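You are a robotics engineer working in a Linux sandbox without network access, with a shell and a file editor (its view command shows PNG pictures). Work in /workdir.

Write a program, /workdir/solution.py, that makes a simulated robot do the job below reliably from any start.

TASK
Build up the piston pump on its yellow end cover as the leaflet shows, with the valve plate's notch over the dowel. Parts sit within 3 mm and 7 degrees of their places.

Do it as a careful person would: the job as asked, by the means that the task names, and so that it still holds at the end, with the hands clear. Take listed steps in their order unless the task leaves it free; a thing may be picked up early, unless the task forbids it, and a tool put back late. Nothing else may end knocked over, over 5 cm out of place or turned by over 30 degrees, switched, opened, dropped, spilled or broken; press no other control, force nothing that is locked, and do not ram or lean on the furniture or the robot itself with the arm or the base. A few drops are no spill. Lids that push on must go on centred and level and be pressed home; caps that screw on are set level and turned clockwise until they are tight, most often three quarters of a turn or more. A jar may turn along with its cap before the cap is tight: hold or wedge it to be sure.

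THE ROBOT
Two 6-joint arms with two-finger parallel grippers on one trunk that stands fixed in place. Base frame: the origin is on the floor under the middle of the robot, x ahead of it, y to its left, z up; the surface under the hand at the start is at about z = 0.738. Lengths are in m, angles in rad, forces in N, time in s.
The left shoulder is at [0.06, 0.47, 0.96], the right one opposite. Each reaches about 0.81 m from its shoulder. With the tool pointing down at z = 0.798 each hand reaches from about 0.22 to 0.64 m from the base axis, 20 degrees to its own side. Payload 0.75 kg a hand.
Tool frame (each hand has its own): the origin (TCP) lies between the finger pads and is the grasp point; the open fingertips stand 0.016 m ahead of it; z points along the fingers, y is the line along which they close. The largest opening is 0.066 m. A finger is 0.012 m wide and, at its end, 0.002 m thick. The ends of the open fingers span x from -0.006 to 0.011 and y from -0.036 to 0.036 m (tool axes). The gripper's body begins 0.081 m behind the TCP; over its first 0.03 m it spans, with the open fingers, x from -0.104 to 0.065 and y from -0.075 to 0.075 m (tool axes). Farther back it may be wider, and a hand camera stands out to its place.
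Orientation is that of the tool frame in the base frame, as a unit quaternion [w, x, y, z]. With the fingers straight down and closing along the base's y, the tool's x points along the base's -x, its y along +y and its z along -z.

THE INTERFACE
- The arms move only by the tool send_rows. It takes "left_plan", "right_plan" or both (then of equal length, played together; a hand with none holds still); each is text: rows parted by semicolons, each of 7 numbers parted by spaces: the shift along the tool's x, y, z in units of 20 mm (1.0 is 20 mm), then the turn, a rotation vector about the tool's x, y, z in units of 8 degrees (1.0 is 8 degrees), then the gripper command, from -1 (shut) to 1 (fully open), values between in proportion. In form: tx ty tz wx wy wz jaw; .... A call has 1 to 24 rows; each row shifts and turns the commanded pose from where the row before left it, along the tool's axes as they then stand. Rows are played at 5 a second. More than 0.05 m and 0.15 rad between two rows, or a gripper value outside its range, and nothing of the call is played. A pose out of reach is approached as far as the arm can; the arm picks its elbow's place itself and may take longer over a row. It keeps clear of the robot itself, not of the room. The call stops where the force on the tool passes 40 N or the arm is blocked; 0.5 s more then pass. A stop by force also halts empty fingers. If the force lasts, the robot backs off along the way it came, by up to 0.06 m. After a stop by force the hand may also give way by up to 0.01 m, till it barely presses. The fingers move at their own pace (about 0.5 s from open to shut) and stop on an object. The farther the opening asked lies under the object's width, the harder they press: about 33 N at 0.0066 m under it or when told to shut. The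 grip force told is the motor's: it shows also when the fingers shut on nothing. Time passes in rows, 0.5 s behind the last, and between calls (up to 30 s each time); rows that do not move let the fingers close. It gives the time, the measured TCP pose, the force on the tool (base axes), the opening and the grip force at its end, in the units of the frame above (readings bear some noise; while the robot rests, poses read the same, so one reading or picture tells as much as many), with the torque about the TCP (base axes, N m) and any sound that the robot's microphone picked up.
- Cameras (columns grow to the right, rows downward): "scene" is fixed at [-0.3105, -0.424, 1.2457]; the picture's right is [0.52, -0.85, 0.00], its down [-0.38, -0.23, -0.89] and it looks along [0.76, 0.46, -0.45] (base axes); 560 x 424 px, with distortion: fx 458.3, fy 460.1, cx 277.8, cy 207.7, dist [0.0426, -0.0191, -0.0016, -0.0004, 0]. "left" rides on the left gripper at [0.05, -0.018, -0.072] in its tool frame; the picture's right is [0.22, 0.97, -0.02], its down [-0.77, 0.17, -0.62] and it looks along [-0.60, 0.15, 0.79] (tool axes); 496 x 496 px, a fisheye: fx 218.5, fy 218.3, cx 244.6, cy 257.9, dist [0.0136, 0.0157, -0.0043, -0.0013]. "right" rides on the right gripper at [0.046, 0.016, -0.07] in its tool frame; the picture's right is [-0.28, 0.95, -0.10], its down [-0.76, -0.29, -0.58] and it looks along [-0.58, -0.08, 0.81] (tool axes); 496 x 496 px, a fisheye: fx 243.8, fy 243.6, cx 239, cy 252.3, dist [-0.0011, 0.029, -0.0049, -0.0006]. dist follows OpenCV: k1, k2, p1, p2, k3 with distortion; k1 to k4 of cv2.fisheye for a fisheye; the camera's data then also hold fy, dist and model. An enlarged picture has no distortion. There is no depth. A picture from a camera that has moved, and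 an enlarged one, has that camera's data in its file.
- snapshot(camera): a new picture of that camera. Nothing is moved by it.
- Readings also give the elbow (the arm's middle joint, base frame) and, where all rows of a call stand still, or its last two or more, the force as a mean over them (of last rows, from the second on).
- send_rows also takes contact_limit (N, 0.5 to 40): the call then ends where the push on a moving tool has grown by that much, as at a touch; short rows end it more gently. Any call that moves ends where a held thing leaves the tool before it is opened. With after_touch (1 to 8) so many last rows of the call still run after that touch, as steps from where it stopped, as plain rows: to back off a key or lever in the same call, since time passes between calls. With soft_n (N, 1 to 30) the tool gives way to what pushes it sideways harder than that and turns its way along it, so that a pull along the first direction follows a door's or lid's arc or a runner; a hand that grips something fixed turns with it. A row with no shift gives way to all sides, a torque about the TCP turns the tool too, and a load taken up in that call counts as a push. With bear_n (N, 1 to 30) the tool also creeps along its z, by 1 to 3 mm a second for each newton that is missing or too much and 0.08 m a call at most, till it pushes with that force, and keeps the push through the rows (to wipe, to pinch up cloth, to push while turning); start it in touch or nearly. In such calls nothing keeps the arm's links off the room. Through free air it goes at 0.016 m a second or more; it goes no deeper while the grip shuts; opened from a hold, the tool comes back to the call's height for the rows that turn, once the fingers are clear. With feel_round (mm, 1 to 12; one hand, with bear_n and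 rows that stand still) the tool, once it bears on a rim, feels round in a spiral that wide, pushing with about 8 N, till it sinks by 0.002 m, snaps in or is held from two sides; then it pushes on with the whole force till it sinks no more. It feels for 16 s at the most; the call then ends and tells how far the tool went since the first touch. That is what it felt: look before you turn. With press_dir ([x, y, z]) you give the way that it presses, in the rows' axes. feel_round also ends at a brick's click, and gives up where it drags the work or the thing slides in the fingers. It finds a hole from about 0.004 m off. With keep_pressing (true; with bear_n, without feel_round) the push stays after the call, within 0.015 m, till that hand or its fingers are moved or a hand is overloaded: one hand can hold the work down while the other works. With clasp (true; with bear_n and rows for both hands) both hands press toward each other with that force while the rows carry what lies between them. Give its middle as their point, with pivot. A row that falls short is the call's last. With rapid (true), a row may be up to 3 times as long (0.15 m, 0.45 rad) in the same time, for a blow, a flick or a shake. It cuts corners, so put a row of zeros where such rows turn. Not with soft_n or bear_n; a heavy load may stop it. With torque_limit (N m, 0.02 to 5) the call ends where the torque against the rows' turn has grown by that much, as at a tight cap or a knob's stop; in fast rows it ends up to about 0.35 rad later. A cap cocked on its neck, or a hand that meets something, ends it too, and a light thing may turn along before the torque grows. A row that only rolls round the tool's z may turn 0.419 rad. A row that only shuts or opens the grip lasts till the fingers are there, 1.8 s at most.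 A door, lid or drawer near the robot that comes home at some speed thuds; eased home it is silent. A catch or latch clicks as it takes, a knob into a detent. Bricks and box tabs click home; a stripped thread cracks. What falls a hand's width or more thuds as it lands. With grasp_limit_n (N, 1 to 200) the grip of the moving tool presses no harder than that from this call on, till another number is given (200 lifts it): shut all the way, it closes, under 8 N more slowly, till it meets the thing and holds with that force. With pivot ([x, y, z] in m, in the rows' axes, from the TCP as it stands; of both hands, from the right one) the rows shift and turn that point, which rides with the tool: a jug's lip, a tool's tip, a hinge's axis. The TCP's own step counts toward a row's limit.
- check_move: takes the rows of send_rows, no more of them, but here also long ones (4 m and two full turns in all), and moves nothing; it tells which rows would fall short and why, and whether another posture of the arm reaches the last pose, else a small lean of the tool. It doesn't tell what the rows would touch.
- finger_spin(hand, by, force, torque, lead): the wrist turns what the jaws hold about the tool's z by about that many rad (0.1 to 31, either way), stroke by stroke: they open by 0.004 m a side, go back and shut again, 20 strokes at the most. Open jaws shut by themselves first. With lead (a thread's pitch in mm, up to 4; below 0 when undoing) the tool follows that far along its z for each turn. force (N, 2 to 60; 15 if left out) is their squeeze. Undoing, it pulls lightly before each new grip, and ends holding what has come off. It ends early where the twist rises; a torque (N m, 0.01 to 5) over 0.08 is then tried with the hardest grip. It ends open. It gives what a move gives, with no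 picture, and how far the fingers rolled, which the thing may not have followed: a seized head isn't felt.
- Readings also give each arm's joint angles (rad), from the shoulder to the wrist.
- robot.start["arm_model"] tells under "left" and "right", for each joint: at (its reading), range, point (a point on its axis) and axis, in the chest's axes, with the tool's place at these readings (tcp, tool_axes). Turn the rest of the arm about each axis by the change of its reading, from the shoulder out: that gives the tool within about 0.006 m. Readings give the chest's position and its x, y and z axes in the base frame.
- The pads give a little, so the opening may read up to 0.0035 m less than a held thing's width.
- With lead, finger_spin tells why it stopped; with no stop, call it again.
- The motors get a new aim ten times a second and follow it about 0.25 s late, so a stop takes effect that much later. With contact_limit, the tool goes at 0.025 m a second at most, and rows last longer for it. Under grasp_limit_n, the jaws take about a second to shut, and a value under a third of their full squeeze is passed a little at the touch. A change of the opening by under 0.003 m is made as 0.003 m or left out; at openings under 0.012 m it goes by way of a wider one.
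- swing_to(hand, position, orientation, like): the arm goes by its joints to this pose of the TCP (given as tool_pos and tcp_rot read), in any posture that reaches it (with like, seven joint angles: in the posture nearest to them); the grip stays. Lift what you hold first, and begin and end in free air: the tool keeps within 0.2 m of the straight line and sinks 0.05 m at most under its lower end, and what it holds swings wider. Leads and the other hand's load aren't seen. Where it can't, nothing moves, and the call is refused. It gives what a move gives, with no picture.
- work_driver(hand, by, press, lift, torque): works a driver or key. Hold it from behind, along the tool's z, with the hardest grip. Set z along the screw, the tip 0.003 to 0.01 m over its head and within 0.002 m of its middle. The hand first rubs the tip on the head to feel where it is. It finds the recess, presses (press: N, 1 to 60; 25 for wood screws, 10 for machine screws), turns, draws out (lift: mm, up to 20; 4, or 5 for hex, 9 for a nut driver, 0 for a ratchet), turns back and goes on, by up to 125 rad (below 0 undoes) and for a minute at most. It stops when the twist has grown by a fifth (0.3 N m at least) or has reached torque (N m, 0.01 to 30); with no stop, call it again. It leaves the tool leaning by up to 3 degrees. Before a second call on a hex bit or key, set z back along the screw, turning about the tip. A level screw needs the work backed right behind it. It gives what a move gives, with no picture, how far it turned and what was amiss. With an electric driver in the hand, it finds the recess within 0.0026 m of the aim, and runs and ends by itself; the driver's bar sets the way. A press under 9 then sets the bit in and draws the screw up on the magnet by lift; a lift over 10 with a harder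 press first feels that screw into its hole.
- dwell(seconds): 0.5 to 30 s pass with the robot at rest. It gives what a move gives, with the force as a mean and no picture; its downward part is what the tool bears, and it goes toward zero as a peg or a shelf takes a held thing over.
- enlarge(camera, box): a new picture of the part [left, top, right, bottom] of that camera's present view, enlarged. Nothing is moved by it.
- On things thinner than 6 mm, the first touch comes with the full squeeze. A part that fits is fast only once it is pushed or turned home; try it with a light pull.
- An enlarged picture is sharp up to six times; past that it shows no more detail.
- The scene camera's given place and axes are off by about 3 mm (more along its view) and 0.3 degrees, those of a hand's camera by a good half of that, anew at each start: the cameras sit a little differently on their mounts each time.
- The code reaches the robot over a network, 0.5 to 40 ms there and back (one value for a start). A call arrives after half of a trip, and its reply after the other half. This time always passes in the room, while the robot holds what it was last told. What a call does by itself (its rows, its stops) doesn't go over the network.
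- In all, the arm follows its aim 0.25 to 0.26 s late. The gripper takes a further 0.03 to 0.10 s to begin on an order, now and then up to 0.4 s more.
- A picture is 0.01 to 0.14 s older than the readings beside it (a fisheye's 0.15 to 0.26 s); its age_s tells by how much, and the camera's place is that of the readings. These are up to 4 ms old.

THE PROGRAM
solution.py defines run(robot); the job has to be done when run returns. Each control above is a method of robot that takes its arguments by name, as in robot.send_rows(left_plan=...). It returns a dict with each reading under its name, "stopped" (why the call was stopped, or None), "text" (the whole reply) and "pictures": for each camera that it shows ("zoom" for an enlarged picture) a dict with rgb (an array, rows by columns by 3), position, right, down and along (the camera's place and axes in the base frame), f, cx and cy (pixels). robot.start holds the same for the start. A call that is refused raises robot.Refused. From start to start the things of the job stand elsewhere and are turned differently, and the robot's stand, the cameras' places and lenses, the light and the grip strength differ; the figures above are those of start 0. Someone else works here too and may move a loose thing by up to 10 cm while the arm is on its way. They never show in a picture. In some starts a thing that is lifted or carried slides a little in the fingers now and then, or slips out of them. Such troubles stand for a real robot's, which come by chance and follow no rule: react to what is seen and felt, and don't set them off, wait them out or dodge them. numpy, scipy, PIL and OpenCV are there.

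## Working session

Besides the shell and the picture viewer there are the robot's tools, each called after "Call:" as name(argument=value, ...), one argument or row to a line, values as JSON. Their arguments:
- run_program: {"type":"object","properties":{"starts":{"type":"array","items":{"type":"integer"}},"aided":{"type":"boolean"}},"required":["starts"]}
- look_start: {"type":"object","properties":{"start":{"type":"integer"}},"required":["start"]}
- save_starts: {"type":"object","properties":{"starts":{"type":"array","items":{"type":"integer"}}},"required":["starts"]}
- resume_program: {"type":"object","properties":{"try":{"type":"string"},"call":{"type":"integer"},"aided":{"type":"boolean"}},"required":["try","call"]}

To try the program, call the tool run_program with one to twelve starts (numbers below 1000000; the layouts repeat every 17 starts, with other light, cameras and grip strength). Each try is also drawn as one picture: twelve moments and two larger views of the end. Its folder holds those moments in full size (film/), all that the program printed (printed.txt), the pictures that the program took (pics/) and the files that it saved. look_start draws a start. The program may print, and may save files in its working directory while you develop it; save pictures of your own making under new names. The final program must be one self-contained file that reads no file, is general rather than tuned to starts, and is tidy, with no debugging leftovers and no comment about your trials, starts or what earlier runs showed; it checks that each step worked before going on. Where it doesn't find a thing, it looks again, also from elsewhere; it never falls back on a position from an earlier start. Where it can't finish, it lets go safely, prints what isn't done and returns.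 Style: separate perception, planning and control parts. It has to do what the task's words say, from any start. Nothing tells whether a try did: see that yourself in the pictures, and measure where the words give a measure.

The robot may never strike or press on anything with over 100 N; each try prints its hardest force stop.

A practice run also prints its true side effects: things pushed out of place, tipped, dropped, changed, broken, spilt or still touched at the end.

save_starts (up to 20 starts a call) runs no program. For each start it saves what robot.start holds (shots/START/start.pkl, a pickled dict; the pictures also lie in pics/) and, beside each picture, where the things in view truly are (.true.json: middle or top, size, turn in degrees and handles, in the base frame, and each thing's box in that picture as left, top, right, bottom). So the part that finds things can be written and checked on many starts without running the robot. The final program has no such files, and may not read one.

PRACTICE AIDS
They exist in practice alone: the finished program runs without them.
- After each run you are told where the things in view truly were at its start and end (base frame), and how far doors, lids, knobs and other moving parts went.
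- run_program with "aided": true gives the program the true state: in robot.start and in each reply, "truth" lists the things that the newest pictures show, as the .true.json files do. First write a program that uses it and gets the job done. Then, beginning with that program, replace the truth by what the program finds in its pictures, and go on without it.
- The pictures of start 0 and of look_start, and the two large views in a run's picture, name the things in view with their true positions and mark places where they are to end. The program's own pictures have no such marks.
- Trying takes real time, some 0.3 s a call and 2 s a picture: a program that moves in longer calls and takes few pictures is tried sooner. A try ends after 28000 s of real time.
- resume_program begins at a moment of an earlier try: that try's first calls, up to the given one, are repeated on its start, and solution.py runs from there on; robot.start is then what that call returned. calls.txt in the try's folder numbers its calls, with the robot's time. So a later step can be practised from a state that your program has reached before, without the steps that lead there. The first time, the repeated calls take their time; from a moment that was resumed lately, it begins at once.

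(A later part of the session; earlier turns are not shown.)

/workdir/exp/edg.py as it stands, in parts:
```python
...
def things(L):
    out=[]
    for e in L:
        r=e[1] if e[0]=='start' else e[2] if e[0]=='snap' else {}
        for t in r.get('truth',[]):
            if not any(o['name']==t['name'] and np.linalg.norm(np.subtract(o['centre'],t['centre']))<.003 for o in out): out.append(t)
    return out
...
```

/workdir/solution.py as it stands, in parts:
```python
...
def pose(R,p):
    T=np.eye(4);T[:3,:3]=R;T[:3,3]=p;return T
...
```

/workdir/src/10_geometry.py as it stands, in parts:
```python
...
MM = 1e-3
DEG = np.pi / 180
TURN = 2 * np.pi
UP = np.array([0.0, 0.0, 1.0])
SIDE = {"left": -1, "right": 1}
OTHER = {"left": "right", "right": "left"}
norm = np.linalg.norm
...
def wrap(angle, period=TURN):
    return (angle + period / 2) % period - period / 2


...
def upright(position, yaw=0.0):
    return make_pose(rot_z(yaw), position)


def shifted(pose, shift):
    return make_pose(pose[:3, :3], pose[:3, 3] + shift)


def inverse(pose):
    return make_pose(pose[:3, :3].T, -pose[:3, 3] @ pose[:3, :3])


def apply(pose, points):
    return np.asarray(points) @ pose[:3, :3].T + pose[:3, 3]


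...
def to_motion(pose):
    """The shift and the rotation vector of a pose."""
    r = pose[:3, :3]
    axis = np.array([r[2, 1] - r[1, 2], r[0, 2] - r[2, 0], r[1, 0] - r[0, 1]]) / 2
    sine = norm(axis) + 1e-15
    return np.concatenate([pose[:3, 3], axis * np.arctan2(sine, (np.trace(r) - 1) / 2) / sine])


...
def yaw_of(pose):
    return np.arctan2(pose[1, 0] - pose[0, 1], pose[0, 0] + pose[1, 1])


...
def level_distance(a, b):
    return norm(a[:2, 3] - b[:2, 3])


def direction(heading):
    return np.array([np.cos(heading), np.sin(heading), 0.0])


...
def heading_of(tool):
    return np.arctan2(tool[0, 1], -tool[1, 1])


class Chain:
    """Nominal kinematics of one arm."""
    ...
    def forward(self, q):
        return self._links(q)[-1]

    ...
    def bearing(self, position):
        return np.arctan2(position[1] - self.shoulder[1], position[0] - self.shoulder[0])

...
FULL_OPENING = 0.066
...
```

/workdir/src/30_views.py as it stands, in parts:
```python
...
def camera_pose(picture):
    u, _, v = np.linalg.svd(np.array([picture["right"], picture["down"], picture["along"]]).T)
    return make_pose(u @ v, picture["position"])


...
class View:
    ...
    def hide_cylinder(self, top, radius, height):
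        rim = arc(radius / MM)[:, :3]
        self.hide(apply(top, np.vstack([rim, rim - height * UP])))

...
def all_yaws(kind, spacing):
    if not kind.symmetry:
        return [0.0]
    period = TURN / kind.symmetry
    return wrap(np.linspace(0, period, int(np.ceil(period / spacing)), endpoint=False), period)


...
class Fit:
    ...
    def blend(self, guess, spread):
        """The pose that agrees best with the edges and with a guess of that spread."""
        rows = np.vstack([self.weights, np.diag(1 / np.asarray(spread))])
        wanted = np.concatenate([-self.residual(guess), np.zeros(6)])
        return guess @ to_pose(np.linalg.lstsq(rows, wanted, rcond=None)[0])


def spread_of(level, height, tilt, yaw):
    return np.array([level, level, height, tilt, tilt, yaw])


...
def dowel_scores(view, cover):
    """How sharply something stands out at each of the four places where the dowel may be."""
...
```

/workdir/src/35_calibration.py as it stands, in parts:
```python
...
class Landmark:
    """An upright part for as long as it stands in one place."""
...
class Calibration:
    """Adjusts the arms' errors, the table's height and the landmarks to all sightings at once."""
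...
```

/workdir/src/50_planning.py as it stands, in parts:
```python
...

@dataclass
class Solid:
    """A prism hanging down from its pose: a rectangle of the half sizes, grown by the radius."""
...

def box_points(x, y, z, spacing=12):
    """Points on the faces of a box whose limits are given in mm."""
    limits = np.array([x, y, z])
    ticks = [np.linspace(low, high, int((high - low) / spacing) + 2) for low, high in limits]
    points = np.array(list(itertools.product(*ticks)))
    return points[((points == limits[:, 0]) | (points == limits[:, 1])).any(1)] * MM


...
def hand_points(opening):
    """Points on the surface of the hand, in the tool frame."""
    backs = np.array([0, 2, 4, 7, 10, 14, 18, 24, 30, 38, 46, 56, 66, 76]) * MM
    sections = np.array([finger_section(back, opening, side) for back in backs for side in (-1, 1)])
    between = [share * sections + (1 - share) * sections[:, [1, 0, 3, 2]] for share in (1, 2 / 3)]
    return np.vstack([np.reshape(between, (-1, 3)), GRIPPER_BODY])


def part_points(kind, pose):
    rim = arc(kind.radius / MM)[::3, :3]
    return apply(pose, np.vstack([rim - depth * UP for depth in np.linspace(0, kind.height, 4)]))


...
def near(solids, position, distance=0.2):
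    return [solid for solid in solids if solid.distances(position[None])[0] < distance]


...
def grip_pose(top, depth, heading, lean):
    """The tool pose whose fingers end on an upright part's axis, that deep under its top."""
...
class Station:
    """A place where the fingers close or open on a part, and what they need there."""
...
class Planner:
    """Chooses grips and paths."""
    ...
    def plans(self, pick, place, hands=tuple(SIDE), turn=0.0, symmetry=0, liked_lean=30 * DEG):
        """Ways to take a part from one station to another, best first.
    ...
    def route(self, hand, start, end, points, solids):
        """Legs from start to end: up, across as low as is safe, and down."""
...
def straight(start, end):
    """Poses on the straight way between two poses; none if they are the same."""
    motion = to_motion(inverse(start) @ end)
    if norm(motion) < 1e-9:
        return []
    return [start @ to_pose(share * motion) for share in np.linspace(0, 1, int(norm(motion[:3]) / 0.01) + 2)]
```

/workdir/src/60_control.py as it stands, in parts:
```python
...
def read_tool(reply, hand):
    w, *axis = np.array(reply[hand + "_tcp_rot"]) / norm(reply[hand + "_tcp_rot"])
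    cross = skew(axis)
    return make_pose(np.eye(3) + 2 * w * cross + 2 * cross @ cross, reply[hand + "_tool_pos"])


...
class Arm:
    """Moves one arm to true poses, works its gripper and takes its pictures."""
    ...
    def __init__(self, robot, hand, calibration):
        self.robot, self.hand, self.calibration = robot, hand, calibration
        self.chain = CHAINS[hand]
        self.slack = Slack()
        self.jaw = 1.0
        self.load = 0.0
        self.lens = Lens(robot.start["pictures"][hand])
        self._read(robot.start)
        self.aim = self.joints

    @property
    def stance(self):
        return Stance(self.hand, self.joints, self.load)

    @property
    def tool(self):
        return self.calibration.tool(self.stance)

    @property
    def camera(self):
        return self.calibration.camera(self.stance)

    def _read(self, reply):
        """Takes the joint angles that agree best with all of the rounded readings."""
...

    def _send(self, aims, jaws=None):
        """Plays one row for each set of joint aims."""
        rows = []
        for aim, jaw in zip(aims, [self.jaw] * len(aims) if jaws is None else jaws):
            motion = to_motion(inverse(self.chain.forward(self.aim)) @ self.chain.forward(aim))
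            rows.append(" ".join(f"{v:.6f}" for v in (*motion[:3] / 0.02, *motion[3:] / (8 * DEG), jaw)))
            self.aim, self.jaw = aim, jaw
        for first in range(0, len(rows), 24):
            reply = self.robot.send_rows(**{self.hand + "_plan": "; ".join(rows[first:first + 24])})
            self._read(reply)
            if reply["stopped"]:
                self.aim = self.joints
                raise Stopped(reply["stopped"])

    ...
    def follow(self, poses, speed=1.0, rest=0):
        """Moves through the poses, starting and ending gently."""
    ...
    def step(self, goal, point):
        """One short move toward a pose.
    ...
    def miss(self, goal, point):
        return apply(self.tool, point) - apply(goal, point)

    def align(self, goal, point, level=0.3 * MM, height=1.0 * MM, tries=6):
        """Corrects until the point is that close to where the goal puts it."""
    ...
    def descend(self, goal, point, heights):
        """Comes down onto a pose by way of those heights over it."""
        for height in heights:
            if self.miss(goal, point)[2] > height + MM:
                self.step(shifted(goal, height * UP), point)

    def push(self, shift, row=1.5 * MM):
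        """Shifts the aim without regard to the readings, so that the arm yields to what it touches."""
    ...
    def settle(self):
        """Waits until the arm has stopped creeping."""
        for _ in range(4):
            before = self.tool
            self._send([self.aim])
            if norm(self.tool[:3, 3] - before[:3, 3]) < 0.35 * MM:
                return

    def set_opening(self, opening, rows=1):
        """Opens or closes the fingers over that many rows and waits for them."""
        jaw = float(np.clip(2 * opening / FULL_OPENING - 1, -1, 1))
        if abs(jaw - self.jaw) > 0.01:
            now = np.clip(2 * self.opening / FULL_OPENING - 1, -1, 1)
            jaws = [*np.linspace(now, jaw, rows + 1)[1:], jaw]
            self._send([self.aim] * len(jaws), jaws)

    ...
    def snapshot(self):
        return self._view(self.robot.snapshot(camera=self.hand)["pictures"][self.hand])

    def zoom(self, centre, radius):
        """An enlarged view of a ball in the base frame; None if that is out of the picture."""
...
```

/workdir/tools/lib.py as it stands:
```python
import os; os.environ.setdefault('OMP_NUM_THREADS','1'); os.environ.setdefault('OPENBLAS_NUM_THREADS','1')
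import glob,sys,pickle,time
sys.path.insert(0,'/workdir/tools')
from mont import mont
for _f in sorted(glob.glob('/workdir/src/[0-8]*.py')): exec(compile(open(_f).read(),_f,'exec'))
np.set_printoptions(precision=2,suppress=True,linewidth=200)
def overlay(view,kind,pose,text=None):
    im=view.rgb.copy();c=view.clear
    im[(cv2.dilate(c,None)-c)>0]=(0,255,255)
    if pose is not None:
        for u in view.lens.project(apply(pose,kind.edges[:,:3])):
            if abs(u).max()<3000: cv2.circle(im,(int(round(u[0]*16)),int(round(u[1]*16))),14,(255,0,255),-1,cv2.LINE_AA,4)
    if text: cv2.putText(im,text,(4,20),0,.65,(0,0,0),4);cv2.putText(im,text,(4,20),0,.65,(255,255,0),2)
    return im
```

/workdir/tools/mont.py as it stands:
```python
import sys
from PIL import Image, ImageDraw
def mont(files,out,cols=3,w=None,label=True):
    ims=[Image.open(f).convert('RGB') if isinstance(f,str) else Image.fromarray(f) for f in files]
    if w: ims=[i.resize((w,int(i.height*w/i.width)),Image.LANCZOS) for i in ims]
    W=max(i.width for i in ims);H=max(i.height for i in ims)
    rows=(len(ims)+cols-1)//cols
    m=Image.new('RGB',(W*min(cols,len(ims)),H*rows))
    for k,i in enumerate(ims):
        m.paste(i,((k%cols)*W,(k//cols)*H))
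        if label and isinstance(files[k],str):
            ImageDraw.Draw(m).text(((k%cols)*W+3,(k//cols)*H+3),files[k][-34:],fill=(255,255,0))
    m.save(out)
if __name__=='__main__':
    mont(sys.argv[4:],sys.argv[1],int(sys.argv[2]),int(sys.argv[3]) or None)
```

```bash
cd /workdir/src && cat > /workdir/tools/sub.py <<'E'
def sub(f,a,b,n=1):
    f=f if '/' in f else '/workdir/src/'+f
    s=open(f).read();assert a in s,(f,a);open(f,'w').write(s.replace(a,b) if n==0 else s.replace(a,b,n))
E
python3 - <<'E'
from tools.sub import sub
sub('60_control.py','''            motion = to_motion(inverse(self.chain.forward(self.aim)) @ self.chain.forward(aim))
            rows.append(" ".join(f"{v:.6f}" for v in (*motion[:3] / 0.02, *motion[3:] / (8 * DEG), jaw)))
            self.aim, self.jaw = aim, jaw
''','''            aim = np.clip(aim, Chain.LOWER, Chain.UPPER)
            rows += self._rows(self.aim, aim, jaw)
            self.aim, self.jaw = aim, jaw
''')
sub('60_control.py','''    def _send(self''','''    def _rows(self, start, end, jaw):
        motion = to_motion(inverse(self.chain.forward(start)) @ self.chain.forward(end))
        if norm(motion[:3]) > 0.049 or norm(motion[3:]) > 0.148:
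            middle = (start + end) / 2
            return self._rows(start, middle, jaw) + self._rows(middle, end, jaw)
        return [" ".join(f"{v:.6f}" for v in (*motion[:3] / 0.02, *motion[3:] / (8 * DEG), jaw))]

    def _send(self''')
E
cat > 40_bench.py <<'E'


# ------------------------------------------------------------------------------------------------
# Perception: what stands on the bench
# ------------------------------------------------------------------------------------------------

GOOD_FIT = 0.5


@dataclass(eq=False)
class Thing:
    kind: Kind
    pose: np.ndarray
    mark: Landmark = None
    fitted: bool = False

    @property
    def top(self):
        return self.pose[:3, 3]

    @property
    def solid(self):
        if self.kind is COVER:
            return Solid(self.pose, COVER.height, half=(0.064, 0.056))
        return Solid(self.pose, self.kind.height, self.kind.radius)


class Bench:
    """The robot's knowledge of the parts, kept up to date by looking at them."""

    def __init__(self, calibration):
        self.calibration = calibration
        self.things = []
        self.fixtures = []

    def all(self, kind, fitted=None):
        return [t for t in self.things if t.kind is kind and fitted in (None, t.fitted)]

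    def one(self, kind):
        return next(iter(self.all(kind)), None)

    def solids(self, without=None):
        table = Solid(upright([0.6, 0, self.calibration.table]), 0.2, half=(2, 2))
        return [table, *self.fixtures, *(t.solid for t in self.things if t is not without)]

    def view(self, arm, pose, radius):
        """An enlarged view round a pose, with the held part and taller neighbours masked."""
        view = arm.zoom(pose[:3, 3], radius)
        if view:
            to_camera = inverse(self.calibration.camera(view.stance))
            for thing in self.things:
                above = thing.top[2] - pose[2, 3]
                if thing is arm.held:
                    view.hide_cylinder(inverse(self.calibration.mount(arm.hand)) @ arm.hold,
                                       thing.kind.radius, thing.kind.height)
                elif above > 3 * MM and thing.kind is not COVER and level_distance(thing.pose, pose) < 0.1:
                    view.hide_cylinder(to_camera @ thing.pose, thing.kind.radius,
                                       min(above, thing.kind.height))
        return view

    def measure(self, arm, kind, pose, reach, yaws=None, lifts=(0.0,), tilt=0.5 * DEG):
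        """A good fit of a part near that pose, or None."""
        view = self.view(arm, pose, kind.radius + reach)
        if view is None:
            return None
        guess = inverse(self.calibration.camera(view.stance)) @ pose
        fit = locate(view, kind, guess, reach, all_yaws(kind, 4 * DEG) if yaws is None else yaws, lifts, tilt)
        return fit if fit and fit.quality > GOOD_FIT else None

    def record(self, thing, fit, stays=1.5 * MM):
        """Takes in a fit of an upright thing; farther off than `stays`, it has been moved."""
        seen = self.calibration.camera(fit.stance) @ fit.pose
        if (thing.mark is None or level_distance(seen, thing.mark.pose) > stays
                or abs(wrap(yaw_of(seen) - thing.mark.state[3])) * thing.kind.radius > stays):
            thing.mark = Landmark(np.append(seen[:3, 3], yaw_of(seen)))
        if not thing.fitted and thing.kind is not PISTON:
            foot = seen[2, 3] - thing.kind.height - self.calibration.table
            thing.mark.level = min(thing.kind.supports, key=lambda s: abs(s - foot)) + thing.kind.height
        self.calibration.add(fit, thing.mark)
        camera = self.calibration.camera(fit.stance)
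        thing.pose = camera @ fit.blend(inverse(camera) @ thing.mark.pose,
                                        spread_of(0.01, 0.4 * MM, 0.15 * DEG, 0.2))

    def observe(self, arm, thing, reach=8 * MM, yaws=None):
        """Looks at an upright thing again; tells whether it is there."""
        fit = self.measure(arm, thing.kind, thing.pose, reach, yaws)
        if fit:
            self.record(thing, fit)
        return fit is not None

    def observe_held(self, arm):
        """Measures how the held part sits in the fingers; tells whether it was seen."""
        kind, mount = arm.held.kind, self.calibration.mount(arm.hand)
        view = arm.zoom((arm.tool @ arm.hold)[:3, 3], kind.radius + 6 * MM)
        yaws = np.arange(-12, 13, 4) * DEG if kind.symmetry else [0.0]
        fit = locate(view, kind, inverse(mount) @ arm.hold, 6 * MM, yaws, tilt=2 * DEG)
        if fit is None or fit.quality < GOOD_FIT:
            return False
        arm.hold = mount @ fit.pose
        return True
E
python3 - <<'E'
from tools.sub import sub
s=open('/workdir/src/50_planning.py').read()
a=s.index('@dataclass\nclass Solid');b=s.index('def box_points')
open('/workdir/src/10_geometry.py','a').write('\n\n'+s[a:b].rstrip()+'\n');open('/workdir/src/50_planning.py','w').write(s[:a]+s[b:])
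sub('60_control.py','''        self.load = 0.0
''','''        self.held = None    # the thing in the fingers
        self.hold = None    # its pose in the tool frame
''')
sub('60_control.py','''    @property
    def stance''','''    @property
    def load(self):
        return self.held.kind.mass if self.held else 0.0

    @property
    def stance''')
E
cat > 70_job.py <<'E'


# ------------------------------------------------------------------------------------------------
# The job
# ------------------------------------------------------------------------------------------------

class Failed(Exception):
    """A step did not work."""


ORDER = [VALVE, SHAFT, BARREL, SPRING, GUIDE, RETAINER, *[PISTON] * 7, THRUST]
SEATED = {VALVE: 8 * MM, SHAFT: 110 * MM, BARREL: 52 * MM, SPRING: 64 * MM, GUIDE: 80 * MM,
          RETAINER: 80 * MM, PISTON: 85 * MM, THRUST: 95 * MM}


class Job:
    def __init__(self, robot):
        mounts = {hand: inverse(read_tool(robot.start, hand)) @ camera_pose(robot.start["pictures"][hand])
                  for hand in SIDE}
        self.calibration = Calibration(mounts)
        self.arms = {hand: Arm(robot, hand, self.calibration) for hand in SIDE}
        self.bench = Bench(self.calibration)
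        self.planner = Planner(self.calibration)
        self.parked = set()

    # Moving about

    def travel(self, arm, goal, speed=1.0):
        self.park(self.arms[OTHER[arm.hand]])
        self.parked.discard(arm.hand)
        self._go(arm, goal, speed)

    def _go(self, arm, goal, speed=1.0):
        points = hand_points(arm.opening)
        if arm.held:
            points = np.vstack([points, part_points(arm.held.kind, arm.hold)])
        for leg in self.planner.route(arm.hand, arm.tool, goal, points, self.bench.solids(arm.held)):
            arm.follow(leg, speed)

    def park(self, arm):
        if arm.hand not in self.parked:
            self._go(arm, self.viewpoint(arm, [0.40, -0.42 * SIDE[arm.hand], self.calibration.table + 0.33]))
            self.parked.add(arm.hand)

    def viewpoint(self, arm, eye, spin=0.35, lean=30 * DEG):
        tool = self.planner.viewpoint(arm.hand, np.array(eye), self.bench.solids(), -spin * SIDE[arm.hand], lean)
        if tool is None:
            raise Failed("there is no place to look from")
        return tool

    def look_from(self, arm, eye, spin=0.35, lean=30 * DEG):
        self.travel(arm, self.viewpoint(arm, eye, spin, lean))
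        arm.set_opening(FULL_OPENING)
        arm.settle()

    # Getting to know the arms and the bench

    def calibrate(self):
        """Looks at the cover from several sides with each hand, and finds its dowel."""
        cover = self.bench.one(COVER)
        dowel = []
        for arm in self.arms.values():
            seen = 0
            for height, spin, lean in ((0.27, 0.3, 35), (0.22, 1.3, 15), (0.2, 2.6, 5),
                                       (0.2, 0.9, 40), (0.17, 0.3, 30)):
                self.look_from(arm, cover.top + (height if seen else 0.27) * UP, spin, lean * DEG)
                reach = 0.025 if seen else 0.06
                view = self.bench.view(arm, cover.pose, COVER.radius + reach)
                guess = inverse(self.calibration.camera(view.stance)) @ cover.pose
                fit = locate(view, COVER, guess, reach, all_yaws(COVER, 4 * DEG),
                             (0.0,) if seen > 1 else (-0.012, 0.0, 0.012), 4 * DEG)
                if fit and fit.quality > GOOD_FIT:
                    self.bench.record(cover, fit, stays=reach)
                    dowel.append(dowel_scores(view, fit.pose))
                    seen += 1
            if seen < 3:
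                raise Failed("the end cover cannot be made out")
        cover.pose = cover.pose @ upright((0, 0, 0), np.nanmedian(dowel, axis=0).argmax() * TURN / 4)

    # Picking

    def pick_station(self, thing):
        kind = thing.kind
        rise = 0.04 if kind in (PISTON, SHAFT) else kind.grip_depth + 0.02
        return Station(thing.top, kind.grip_depth, min(2 * kind.radius + 13 * MM, FULL_OPENING), rise,
                       near(self.bench.solids(thing), thing.top))

    def pick(self, thing, plan):
        arm, station = self.arms[plan.hand], self.pick_station(thing)
        self.travel(arm, grip_pose(station.top + station.rise * UP, station.depth, plan.pick_heading, plan.lean))
        arm.set_opening(station.opening)
        arm.settle()
        if not self.bench.observe(arm, thing, 12 * MM):
            raise Failed(f"the {thing.kind.name} is no longer where it was")
        goal = grip_pose(thing.top, station.depth, plan.pick_heading, plan.lean)
        point = apply(inverse(goal), thing.top)
        arm.descend(goal, point, [station.depth + 8 * MM, station.depth + 3 * MM, 6 * MM, 2.5 * MM, 0])
        arm.align(goal, point, level=0.6 * MM)
        hold = inverse(arm.tool) @ thing.pose
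        arm.set_opening(2 * thing.kind.radius - 3 * MM, rows=5)
        arm.set_opening(0.0)
        hold[1, 3] = 0
        arm.held, arm.hold = thing, hold
        self.check_grip(arm)
        start = arm.tool
        for height in np.linspace(0, station.rise, 5)[1:]:
            arm.step(shifted(start, height * UP), point)
        self.check_grip(arm)

    @staticmethod
    def check_grip(arm):
        if not -4.5 * MM < arm.opening - 2 * arm.held.kind.radius < 1.5 * MM:
            raise Failed(f"the {arm.held.kind.name} is not in the fingers")

    # Fitting

    def seat(self, kind, bore=None):
        """Where a part's top belongs."""
        cover, shaft = self.bench.one(COVER), self.bench.one(SHAFT)
        position = cover.top if kind in (VALVE, SHAFT) else shaft.top
        if kind is PISTON:
            position = apply(self.bench.one(RETAINER).pose, bore)
        yaw = yaw_of(self.bench.one(BARREL).pose if kind is RETAINER else cover.pose)
        return upright([*position[:2], cover.top[2] + SEATED[kind]], yaw)

    def entry(self, kind):
        """How far over its seat a part is when it first meets what guides it."""
        guide = {VALVE: 6 * MM, SHAFT: 3.5 * MM, PISTON: SEATED[RETAINER]}.get(kind, SEATED[SHAFT])
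        return guide + kind.height - SEATED[kind]

    def hover(self, kind):
        """How far over its seat a part has to be to move freely over the pump."""
        tallest = SEATED[VALVE] if kind in (VALVE, SHAFT) else SEATED[SHAFT]
        return tallest + 0.012 + kind.height - SEATED[kind]

    def place_station(self, kind, seat):
        drop = SEATED[SHAFT] + kind.grip_depth + MM - SEATED[kind] if kind is PISTON else 0.0
        return Station(seat[:3, 3] + drop * UP, kind.grip_depth, min(2 * kind.radius + 7 * MM, FULL_OPENING),
                       self.hover(kind) - drop, near(self.bench.solids(), seat[:3, 3]))

    @staticmethod
    def tool_for(arm, seat, heading, symmetry):
        """The tool pose that puts the held part on the seat, with a heading near the given one."""
        turn = wrap(heading - heading_of(seat @ inverse(arm.hold)))
        if symmetry:
            turn -= wrap(turn, TURN / symmetry)
        return seat @ upright((0, 0, 0), turn) @ inverse(arm.hold)

    def place(self, thing, plan, bore):
        arm, kind = self.arms[plan.hand], thing.kind
        symmetry = kind.symmetry if kind is not BARREL else 0
        cover = self.bench.one(COVER)
        over = self.tool_for(arm, self.seat(kind, np.zeros(3)), plan.place_heading, symmetry)
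        back = 0.035 + kind.radius
        self.travel(arm, shifted(over, (self.hover(kind) + 4 * MM) * UP - back * direction(plan.place_heading)), 0.7)
        arm.settle()
        self.check_grip(arm)
        if not self.bench.observe_held(arm):
            raise Failed(f"the {kind.name} cannot be made out in the fingers")
        guides = {VALVE: [], SHAFT: [], RETAINER: [SHAFT, BARREL], PISTON: [SHAFT, RETAINER]}.get(kind, [SHAFT])
        for guide in [COVER, *guides]:
            self.bench.observe(arm, self.bench.one(guide), yaws=[0.0])
        seat = self.seat(kind, bore)
        station = self.place_station(kind, seat)
        goal = self.tool_for(arm, seat, plan.place_heading, symmetry)
        foot = apply(arm.hold, -kind.height * UP)
        entry = self.entry(kind)
        arm.follow(straight(arm.tool, shifted(goal, self.hover(kind) * UP)), 0.4)
        arm.descend(goal, foot, entry + np.array([36, 24, 14, 9, 6, 4, 2]) * MM)
        arm.align(shifted(goal, (entry + 2 * MM) * UP), foot)
        release = station.top[2] - seat[2, 3]
        arm.push(-min(9 * MM, arm.miss(goal, foot)[2] + MM) * UP)
        if arm.miss(goal, foot)[2] > entry - 3 * MM:
            raise Failed(f"the {kind.name} does not go in")
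        arm.descend(goal, foot, release + np.array([80, 65, 50, 38, 26, 16, 8, 3, 0.5]) * MM)
        thing.pose, thing.mark, thing.fitted = seat @ upright((0, 0, 0), yaw_of(inverse(seat) @ arm.tool @ arm.hold)), None, True
        arm.held = None
        arm.set_opening(station.opening, rows=3)
        arm.follow(straight(arm.tool, shifted(arm.tool, max(0.02, SEATED[SHAFT] - SEATED[kind] + 0.02) * UP)), 0.4)

    def assemble(self):
        for kind in ORDER:
            bore = BORES[len(self.bench.all(PISTON, True)) % 7]
            place = self.place_station(kind, self.seat(kind, bore))
            options = []
            for thing in self.bench.all(kind, False):
                symmetry = kind.symmetry if kind is not BARREL else 0
                turn = yaw_of(self.seat(kind, bore)) - yaw_of(thing.pose)
                plan = next(self.planner.plans(self.pick_station(thing), place, turn=turn, symmetry=symmetry), None)
                if plan:
                    options.append((plan, thing))
            if not options:
                raise Failed(f"no way to fit the {kind.name}")
            plan, thing = min(options, key=lambda option: option[0].cost)
            self.pick(thing, plan)
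            self.place(thing, plan, bore)
            self.verify(self.arms[plan.hand], thing, plan)

    def verify(self, arm, thing, plan):
        spin = wrap(plan.place_heading - arm.chain.bearing(thing.top)) * -SIDE[arm.hand]
        self.look_from(arm, self.bench.one(COVER).top + 0.23 * UP, spin)
        self.bench.observe(arm, self.bench.one(COVER), yaws=[0.0])
        fit = self.bench.measure(arm, thing.kind, thing.pose, 6 * MM, lifts=np.arange(-20, 9, 4) * MM)
        if fit is None:
            raise Failed(f"the {thing.kind.name} is not on its seat")
        self.bench.record(thing, fit)
E
cat > 90_run.py <<'E'


def run(robot):
    job = Job(robot)
    job.find_cover()
    job.calibrate()
    job.survey()
    job.assemble()
E
mkdir -p ../dev && cat > ../dev/hooks.py <<'E'


# ---- development hooks ----
import pickle, time, traceback, functools, copy
cv2.setNumThreads(1)
np.set_printoptions(precision=2, suppress=True, linewidth=220)
LOG=[];CALL=[0];TRUTH=[];NOW=[0.];JOB=[None];T0=time.time()
class _Robot:
    def __init__(s,r): s._r=r;s.start=r.start;s.Refused=r.Refused;s.note(r.start)
    def note(s,rep):
        for t in rep.get('truth',[]) or []:
            TRUTH[:]=[o for o in TRUTH if not(o['name']==t['name'] and ('piston' not in t['name'] or 'block' in t['name'] or norm(np.subtract(o['centre'],t['centre']))<.005))]+[t]
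    def __getattr__(s,n):
        def f(**k):
            rep=getattr(s._r,n)(**k);CALL[0]+=1;s.note(rep);NOW[0]=rep.get('time',NOW[0])
            for c,p in (rep.get('pictures') or {}).items(): p['call']=CALL[0];p['cam']=c
            if rep.get('stopped') or 'ound' in rep.get('text','').replace('round',''): say('REPLY',rep.get('stopped'),[l for l in rep['text'].split('\n') if 'ound' in l])
            return rep
        return f
def say(*a): print('%4d %6.1f'%(CALL[0],NOW[0]),*a,flush=True)
def wrapm(cls,name,after=None,before=None):
    old=getattr(cls,name)
    def f(*a,**k):
        if before: before(*a,**k)
        r=old(*a,**k)
        if after: after(r,*a,**k)
        return r
    setattr(cls,name,f)
def _v(r,v,p,st,mount,op):
    v.pic={k:x for k,x in p.items() if k!='rgb'};v.op=op
    LOG.append(dict(t='view',pic=v.pic,hand=st.hand,joints=st.joints,load=st.load,mount=mount,op=op,cam=JOB[0].calibration.camera(st),table=JOB[0].calibration.table))
wrapm(View,'__init__',_v)
wrapm(Job,'__init__',before=lambda j,r:JOB.__setitem__(0,j))
_locate=locate
def locate(view,kind,guess,reach,yaws,lifts=(0.,),tilt=.5*DEG):
    f=_locate(view,kind,guess,reach,yaws,lifts,tilt)
    LOG.append(dict(t='fit',pic=view.pic,kind=kind.name,guess=guess,reach=reach,yaws=yaws,lifts=lifts,tilt=tilt,clear=cv2.imencode('.png',view.clear)[1],pose=f and f.pose,q=f and f.quality,cam=JOB[0].calibration.camera(view.stance)))
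    if f: d=to_motion(inverse(guess)@f.pose);say('  fit',view.stance.hand[0],kind.name,'q%.2f'%f.quality,d[:3]/MM,d[3:]/DEG)
    else: say('  fit',kind.name,None)
    return f
wrapm(Arm,'_send',lambda r,a,*x:LOG.append(dict(t='send',call=CALL[0],hand=a.hand,aim=a.aim,joints=a.joints,tool=a.tool,op=a.opening,terms=a.slack.terms.copy(),load=a.load)))
wrapm(Arm,'_drive',lambda r,a,path,ways,*x:LOG[-1].update(want=path[-1],ways=ways[-1],n=len(path)))
wrapm(Arm,'step',lambda r,a,g,p,**k:say('    step',a.miss(g,p)/MM,to_motion(inverse(g)@a.tool)[3:]/DEG,LOG[-1].get('ways'),(a.joints-LOG[-1].get('want',0))*1e3))
wrapm(Arm,'follow',lambda r,a,P,*x,**k:say('    follow',P[-1][:3,3]/MM,(a.tool[:3,3]-P[-1][:3,3])/MM))
wrapm(Arm,'push',lambda r,a,s,*x,**k:say('    push',s/MM,(a.tool[:3,3]-a._p)/MM),lambda a,*x,**k:setattr(a,'_p',a.tool[:3,3]))
wrapm(Arm,'set_opening',lambda r,a,o,*x,**k:say('    open %.1f -> %.1f'%(o/MM,a.opening/MM)))
wrapm(Job,'pick',before=lambda j,t,p,*x,**k:say('PICK',t.kind.name,t.top/MM,p.hand,'lean %.0f head %.0f -> %.0f cost %.2f'%(p.lean/DEG,wrap(p.pick_heading)/DEG,wrap(p.place_heading)/DEG,p.cost),'real %.0f cpu %.0f'%(time.time()-T0,time.process_time())))
_run=run
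def run(robot):
    try: _run(_Robot(robot))
    except BaseException: print(traceback.format_exc()[-900:])
    finally:
        c=JOB[0].calibration
        say('END real %.0f cpu %.0f'%(time.time()-T0,time.process_time()))
        pickle.dump(dict(log=LOG,truth=TRUTH,errors=c.errors,table=c.table,mounts=c.nominal_mounts,things=[(t.kind.name,t.pose,t.fitted) for t in JOB[0].bench.things]),open('log.pkl','wb'))
E
cat > ../dev/aided.py <<'E'

KN={'pump end cover':COVER,'valve plate':VALVE,'retainer plate':RETAINER,'thrust plate':THRUST,'cylinder barrel':BARREL,'barrel spring':SPRING,'ball guide':GUIDE,'drive shaft':SHAFT,'pump piston':PISTON}
def _thing(t):
    k=KN[t['name']];return Thing(k,upright([*t['centre'][:2],t['foot_top_z'][0]+k.height],t['yaw']*DEG))
def find_cover(j):
    a=j.arms['left'];j.look_from(a,[.40,.08,j.calibration.table+.33],lean=20*DEG);a.snapshot()
    j.bench.things+=[_thing(t) for t in TRUTH if 'cover' in t['name']]
def survey(j):
    say('cover',j.bench.one(COVER).top/MM,yaw_of(j.bench.one(COVER).pose)/DEG,[t for t in TRUTH if 'cover' in t['name']])
    for h in('right','left'):
        a=j.arms[h]
        for x,y in((.33,.12),(.33,.36),(.56,.38),(.55,.15)):
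            j.look_from(a,[x,-y*SIDE[h],j.calibration.table+.31],lean=18*DEG);a.snapshot()
    d=j.bench.one(COVER).top-[_thing(t) for t in TRUTH if 'cover' in t['name']][0].top
    LOG.append(dict(t='truth',truth=list(TRUTH)))
    for t in TRUTH:
        if t['name'] in KN and 'cover' not in t['name']:
            th=_thing(t);th.pose=shifted(th.pose,d);j.bench.things.append(th)
        elif t['name'] in('piston block','parts board'):
            j.bench.fixtures.append(Solid(upright(np.array([*t['centre'][:2],t['foot_top_z'][0]+(.03 if 'block' in t['name'] else .009)])+d,t['yaw']*DEG),.03,half=(t['size'][0]/2,t['size'][1]/2)))
Job.find_cover=find_cover;Job.survey=survey
def _ver(r,j,a,t,p):
    z=t.top[2]-j.bench.one(COVER).top[2];say('SEATED',t.kind.name,z/MM,(t.top-j.bench.one(COVER).top)/MM,yaw_of(t.pose)/DEG);SEATED[t.kind]=z
    if t.kind is SPRING: SEATED[GUIDE]=z+.016
    if t.kind is GUIDE: SEATED[RETAINER]=z
    if t.kind is RETAINER: SEATED[PISTON]=z+.005
    if t.kind is PISTON: SEATED[THRUST]=z+.01
wrapm(Job,'verify',_ver)
E
cat > ../tools/build.sh <<'E'
#!/bin/bash
# build.sh [dev files...]  -> solution.py
cd /workdir; cat src/[0-9]*.py > solution.py; for f in "$@"; do cat dev/$f.py >> solution.py; done; python3 -c "import ast;ast.parse(open('solution.py').read())" && wc -l solution.py
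E
chmod +x ../tools/build.sh; ../tools/build.sh hooks aided; cd ..
```

```text
1502 solution.py
```

Call:
run_program(
  starts=[10],
  aided=true,
)

```text
start 10: the program ran to its end; ended at 234 s after 192 calls; force stops 0; side effects: none; picture: runs/008_start10/film.png
truly, at the start (base frame, m): valve plate middle [0.421, 0.117, 0.762], turned -126.0 degrees; cylinder barrel middle [0.51, 0.175, 0.771], turned -136.0 degrees; barrel spring middle [0.26, 0.115, 0.746], turned 5.0 degrees; ball guide middle [0.485, 0.323, 0.757], turned -91.0 degrees; retainer plate middle [0.394, 0.201, 0.76], turned 88.0 degrees; drive shaft middle [0.483, -0.364, 0.809], turned 89.0 degrees; thrust plate middle [0.368, 0.285, 0.763], turned 46.0 degrees; pump piston middle [0.322, -0.054, 0.767], turned -8.0 degrees; pump piston middle [0.334, -0.238, 0.767], turned -27.0 degrees; pump piston middle [0.333, -0.352, 0.767], turned 163.0 degrees; pump piston middle [0.478, -0.458, 0.767], turned 119.0 degrees; pump piston middle [0.523, -0.142, 0.767], turned -19.0 degrees; pump piston middle [0.427, -0.188, 0.767], turned -143.0 degrees; pump piston middle [0.615, -0.281, 0.767], turned -168.0 degrees; parts board middle [0.441, 0.215, 0.75], turned -73.0 degrees; pump end cover middle [0.466, -0.056, 0.759], turned -72.0 degrees
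truly, at the end (base frame, m): valve plate middle [0.466, -0.056, 0.776], turned -72.0 degrees; cylinder barrel middle [0.466, -0.057, 0.802], turned -175.0 degrees; barrel spring middle [0.26, 0.115, 0.746], turned 5.0 degrees; ball guide middle [0.485, 0.323, 0.757], turned -91.0 degrees; retainer plate middle [0.394, 0.201, 0.76], turned 89.0 degrees; drive shaft middle [0.466, -0.057, 0.815], turned 120.0 degrees; thrust plate middle [0.369, 0.285, 0.763], turned 46.0 degrees; pump piston middle [0.322, -0.054, 0.767], turned -8.0 degrees; pump piston middle [0.334, -0.238, 0.767], turned -27.0 degrees; pump piston middle [0.333, -0.352, 0.767], turned 163.0 degrees; pump piston middle [0.478, -0.458, 0.767], turned 119.0 degrees; pump piston middle [0.523, -0.142, 0.767], turned -19.0 degrees; pump piston middle [0.427, -0.188, 0.767], turned -143.0 degrees; pump piston middle [0.615, -0.281, 0.767], turned -168.0 degrees; pump end cover middle [0.466, -0.056, 0.759], turned -72.0 degrees; piston block middle [0.45, -0.305, 0.755], turned -82.0 degrees
p [ 2.28 -1.69  4.66] [-0.15  0.79  0.03] [ 0.  0.  1. -1. -1.  0.] [ -0.15   0.32 -11.42  -4.2   -0.06  -0.01]
 174  213.6     step [-0.75 -1.19 -0.  ] [-0.43  0.02 -0.26] [0. 1. 1. 1. 0. 0.] [ 0.36 -0.17  0.78  5.21 -3.29  1.47]
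 175  214.4     step [ 0.22  0.2  -0.65] [-0.04 -0.13  0.01] [ 0.  0.  1. -1. -1.  1.] [-0.29  3.77 -6.08  0.51  5.74 -1.2 ]
 176  216.3     push [-0. -0. -9.] [ 0.9  -0.08 -9.8 ]
 177  217.6     step [ 0.07  1.01 -3.24] [-0.01  0.02 -0.22] [ 0.  1.  1.  0. -1.  0.] [ -0.28  -0.8   12.86  -4.89 -11.92   8.42]
 178  218.9     step [-1.   -0.06  0.02] [-0.29 -0.23 -0.22] [ 0.  1.  1. -1. -1.  1.] [ 0.2  -0.86  0.27  5.2   2.51 -0.14]
 179  220.4     step [-0.05  0.93  0.24] [-0.02 -0.5   0.1 ] [ 0.  1.  1. -1. -1.  1.] [-0.86  2.64 -9.15  4.7  14.17 -7.3 ]
 180  221.8     step [1.24 0.22 0.34] [ 0.03 -0.05 -0.01] [ 0.  1.  1. -1. -1.  1.] [ 0.12  3.06 -6.97 -5.33  5.43  2.98]
 181  223.1     step [1.07 0.39 0.74] [ 0.05 -0.06 -0.07] [ 0.  1.  1. -1. -1.  1.] [ 0.16  1.52 -5.53 -5.45  5.86  4.25]
 182  224.4     step [ 0.34  0.01 -0.27] [-0.35  0.35 -0.12] [ 0.  1.  1. -1. -1.  1.] [ -0.51  -4.19  12.19  -3.47 -15.41   5.12]
 183  225.5     step [-0.26  0.97 -0.67] [-0.38 -0.23  0.17] [ 0.  1. -1.  1. -1. -1.] [-1.31 -1.75  4.75  4.58 -1.62 -7.73]
 184  226.4     step [1.02 1.62 1.12] [ 0.11 -0.12 -0.3 ] [ 1.  1. -1. -1. -1.  1.] [-2.76 -3.09  1.24  1.57  3.88  1.39]
 185  227.4     step [ 0.4  -0.33  1.97] [-0.57 -0.03 -0.  ] [ 0.  1.  0.  1. -1. -1.] [-1.57 -3.22 -0.07  7.83 -0.19 -8.53]
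 186  229.3     open 65.0 -> 65.1
 187  231.2     follow [464.21 -54.77 895.51] [ 2.08 -0.98 -0.45]
 188  232.3     follow [451.43 -67.01 914.4 ] [ 1.46 -0.6   0.6 ]
 189  233.3     open 66.0 -> 65.1
 191  234.0   fit l end cover q1.00 [0.01 0.2  0.4 ] [0.03 0.07 0.09]
 192  234.0   fit l cylinder barrel q0.34 [-0.5   0.7   0.29] [-0.12 -0.35 -0.04]
Traceback (most recent call last):
  File "solution.py", line 1469, in run
    try: _run(_Robot(robot))
         ~~~~^^^^^^^^^^^^^^^
  File "solution.py", line 1419, in run
    job.assemble()
    ~~~~~~~~~~~~^^
  File "solution.py", line 1402, in assemble
    self.verify(self.arms[plan.hand], thing, plan)
    ~~~~~~~~~~~^^^^^^^^^^^^^^^^^^^^^^^^^^^^^^^^^^^
  File "solution.py", line 1444, in f
    r=old(*a,**k)
  File "solution.py", line 1410, in verify
    raise Failed(f"the {thing.kind.name} is not on its seat")
<run_path>.Failed: the cylinder barrel is not on its seat

 192  234.0 END real 215 cpu 5
```

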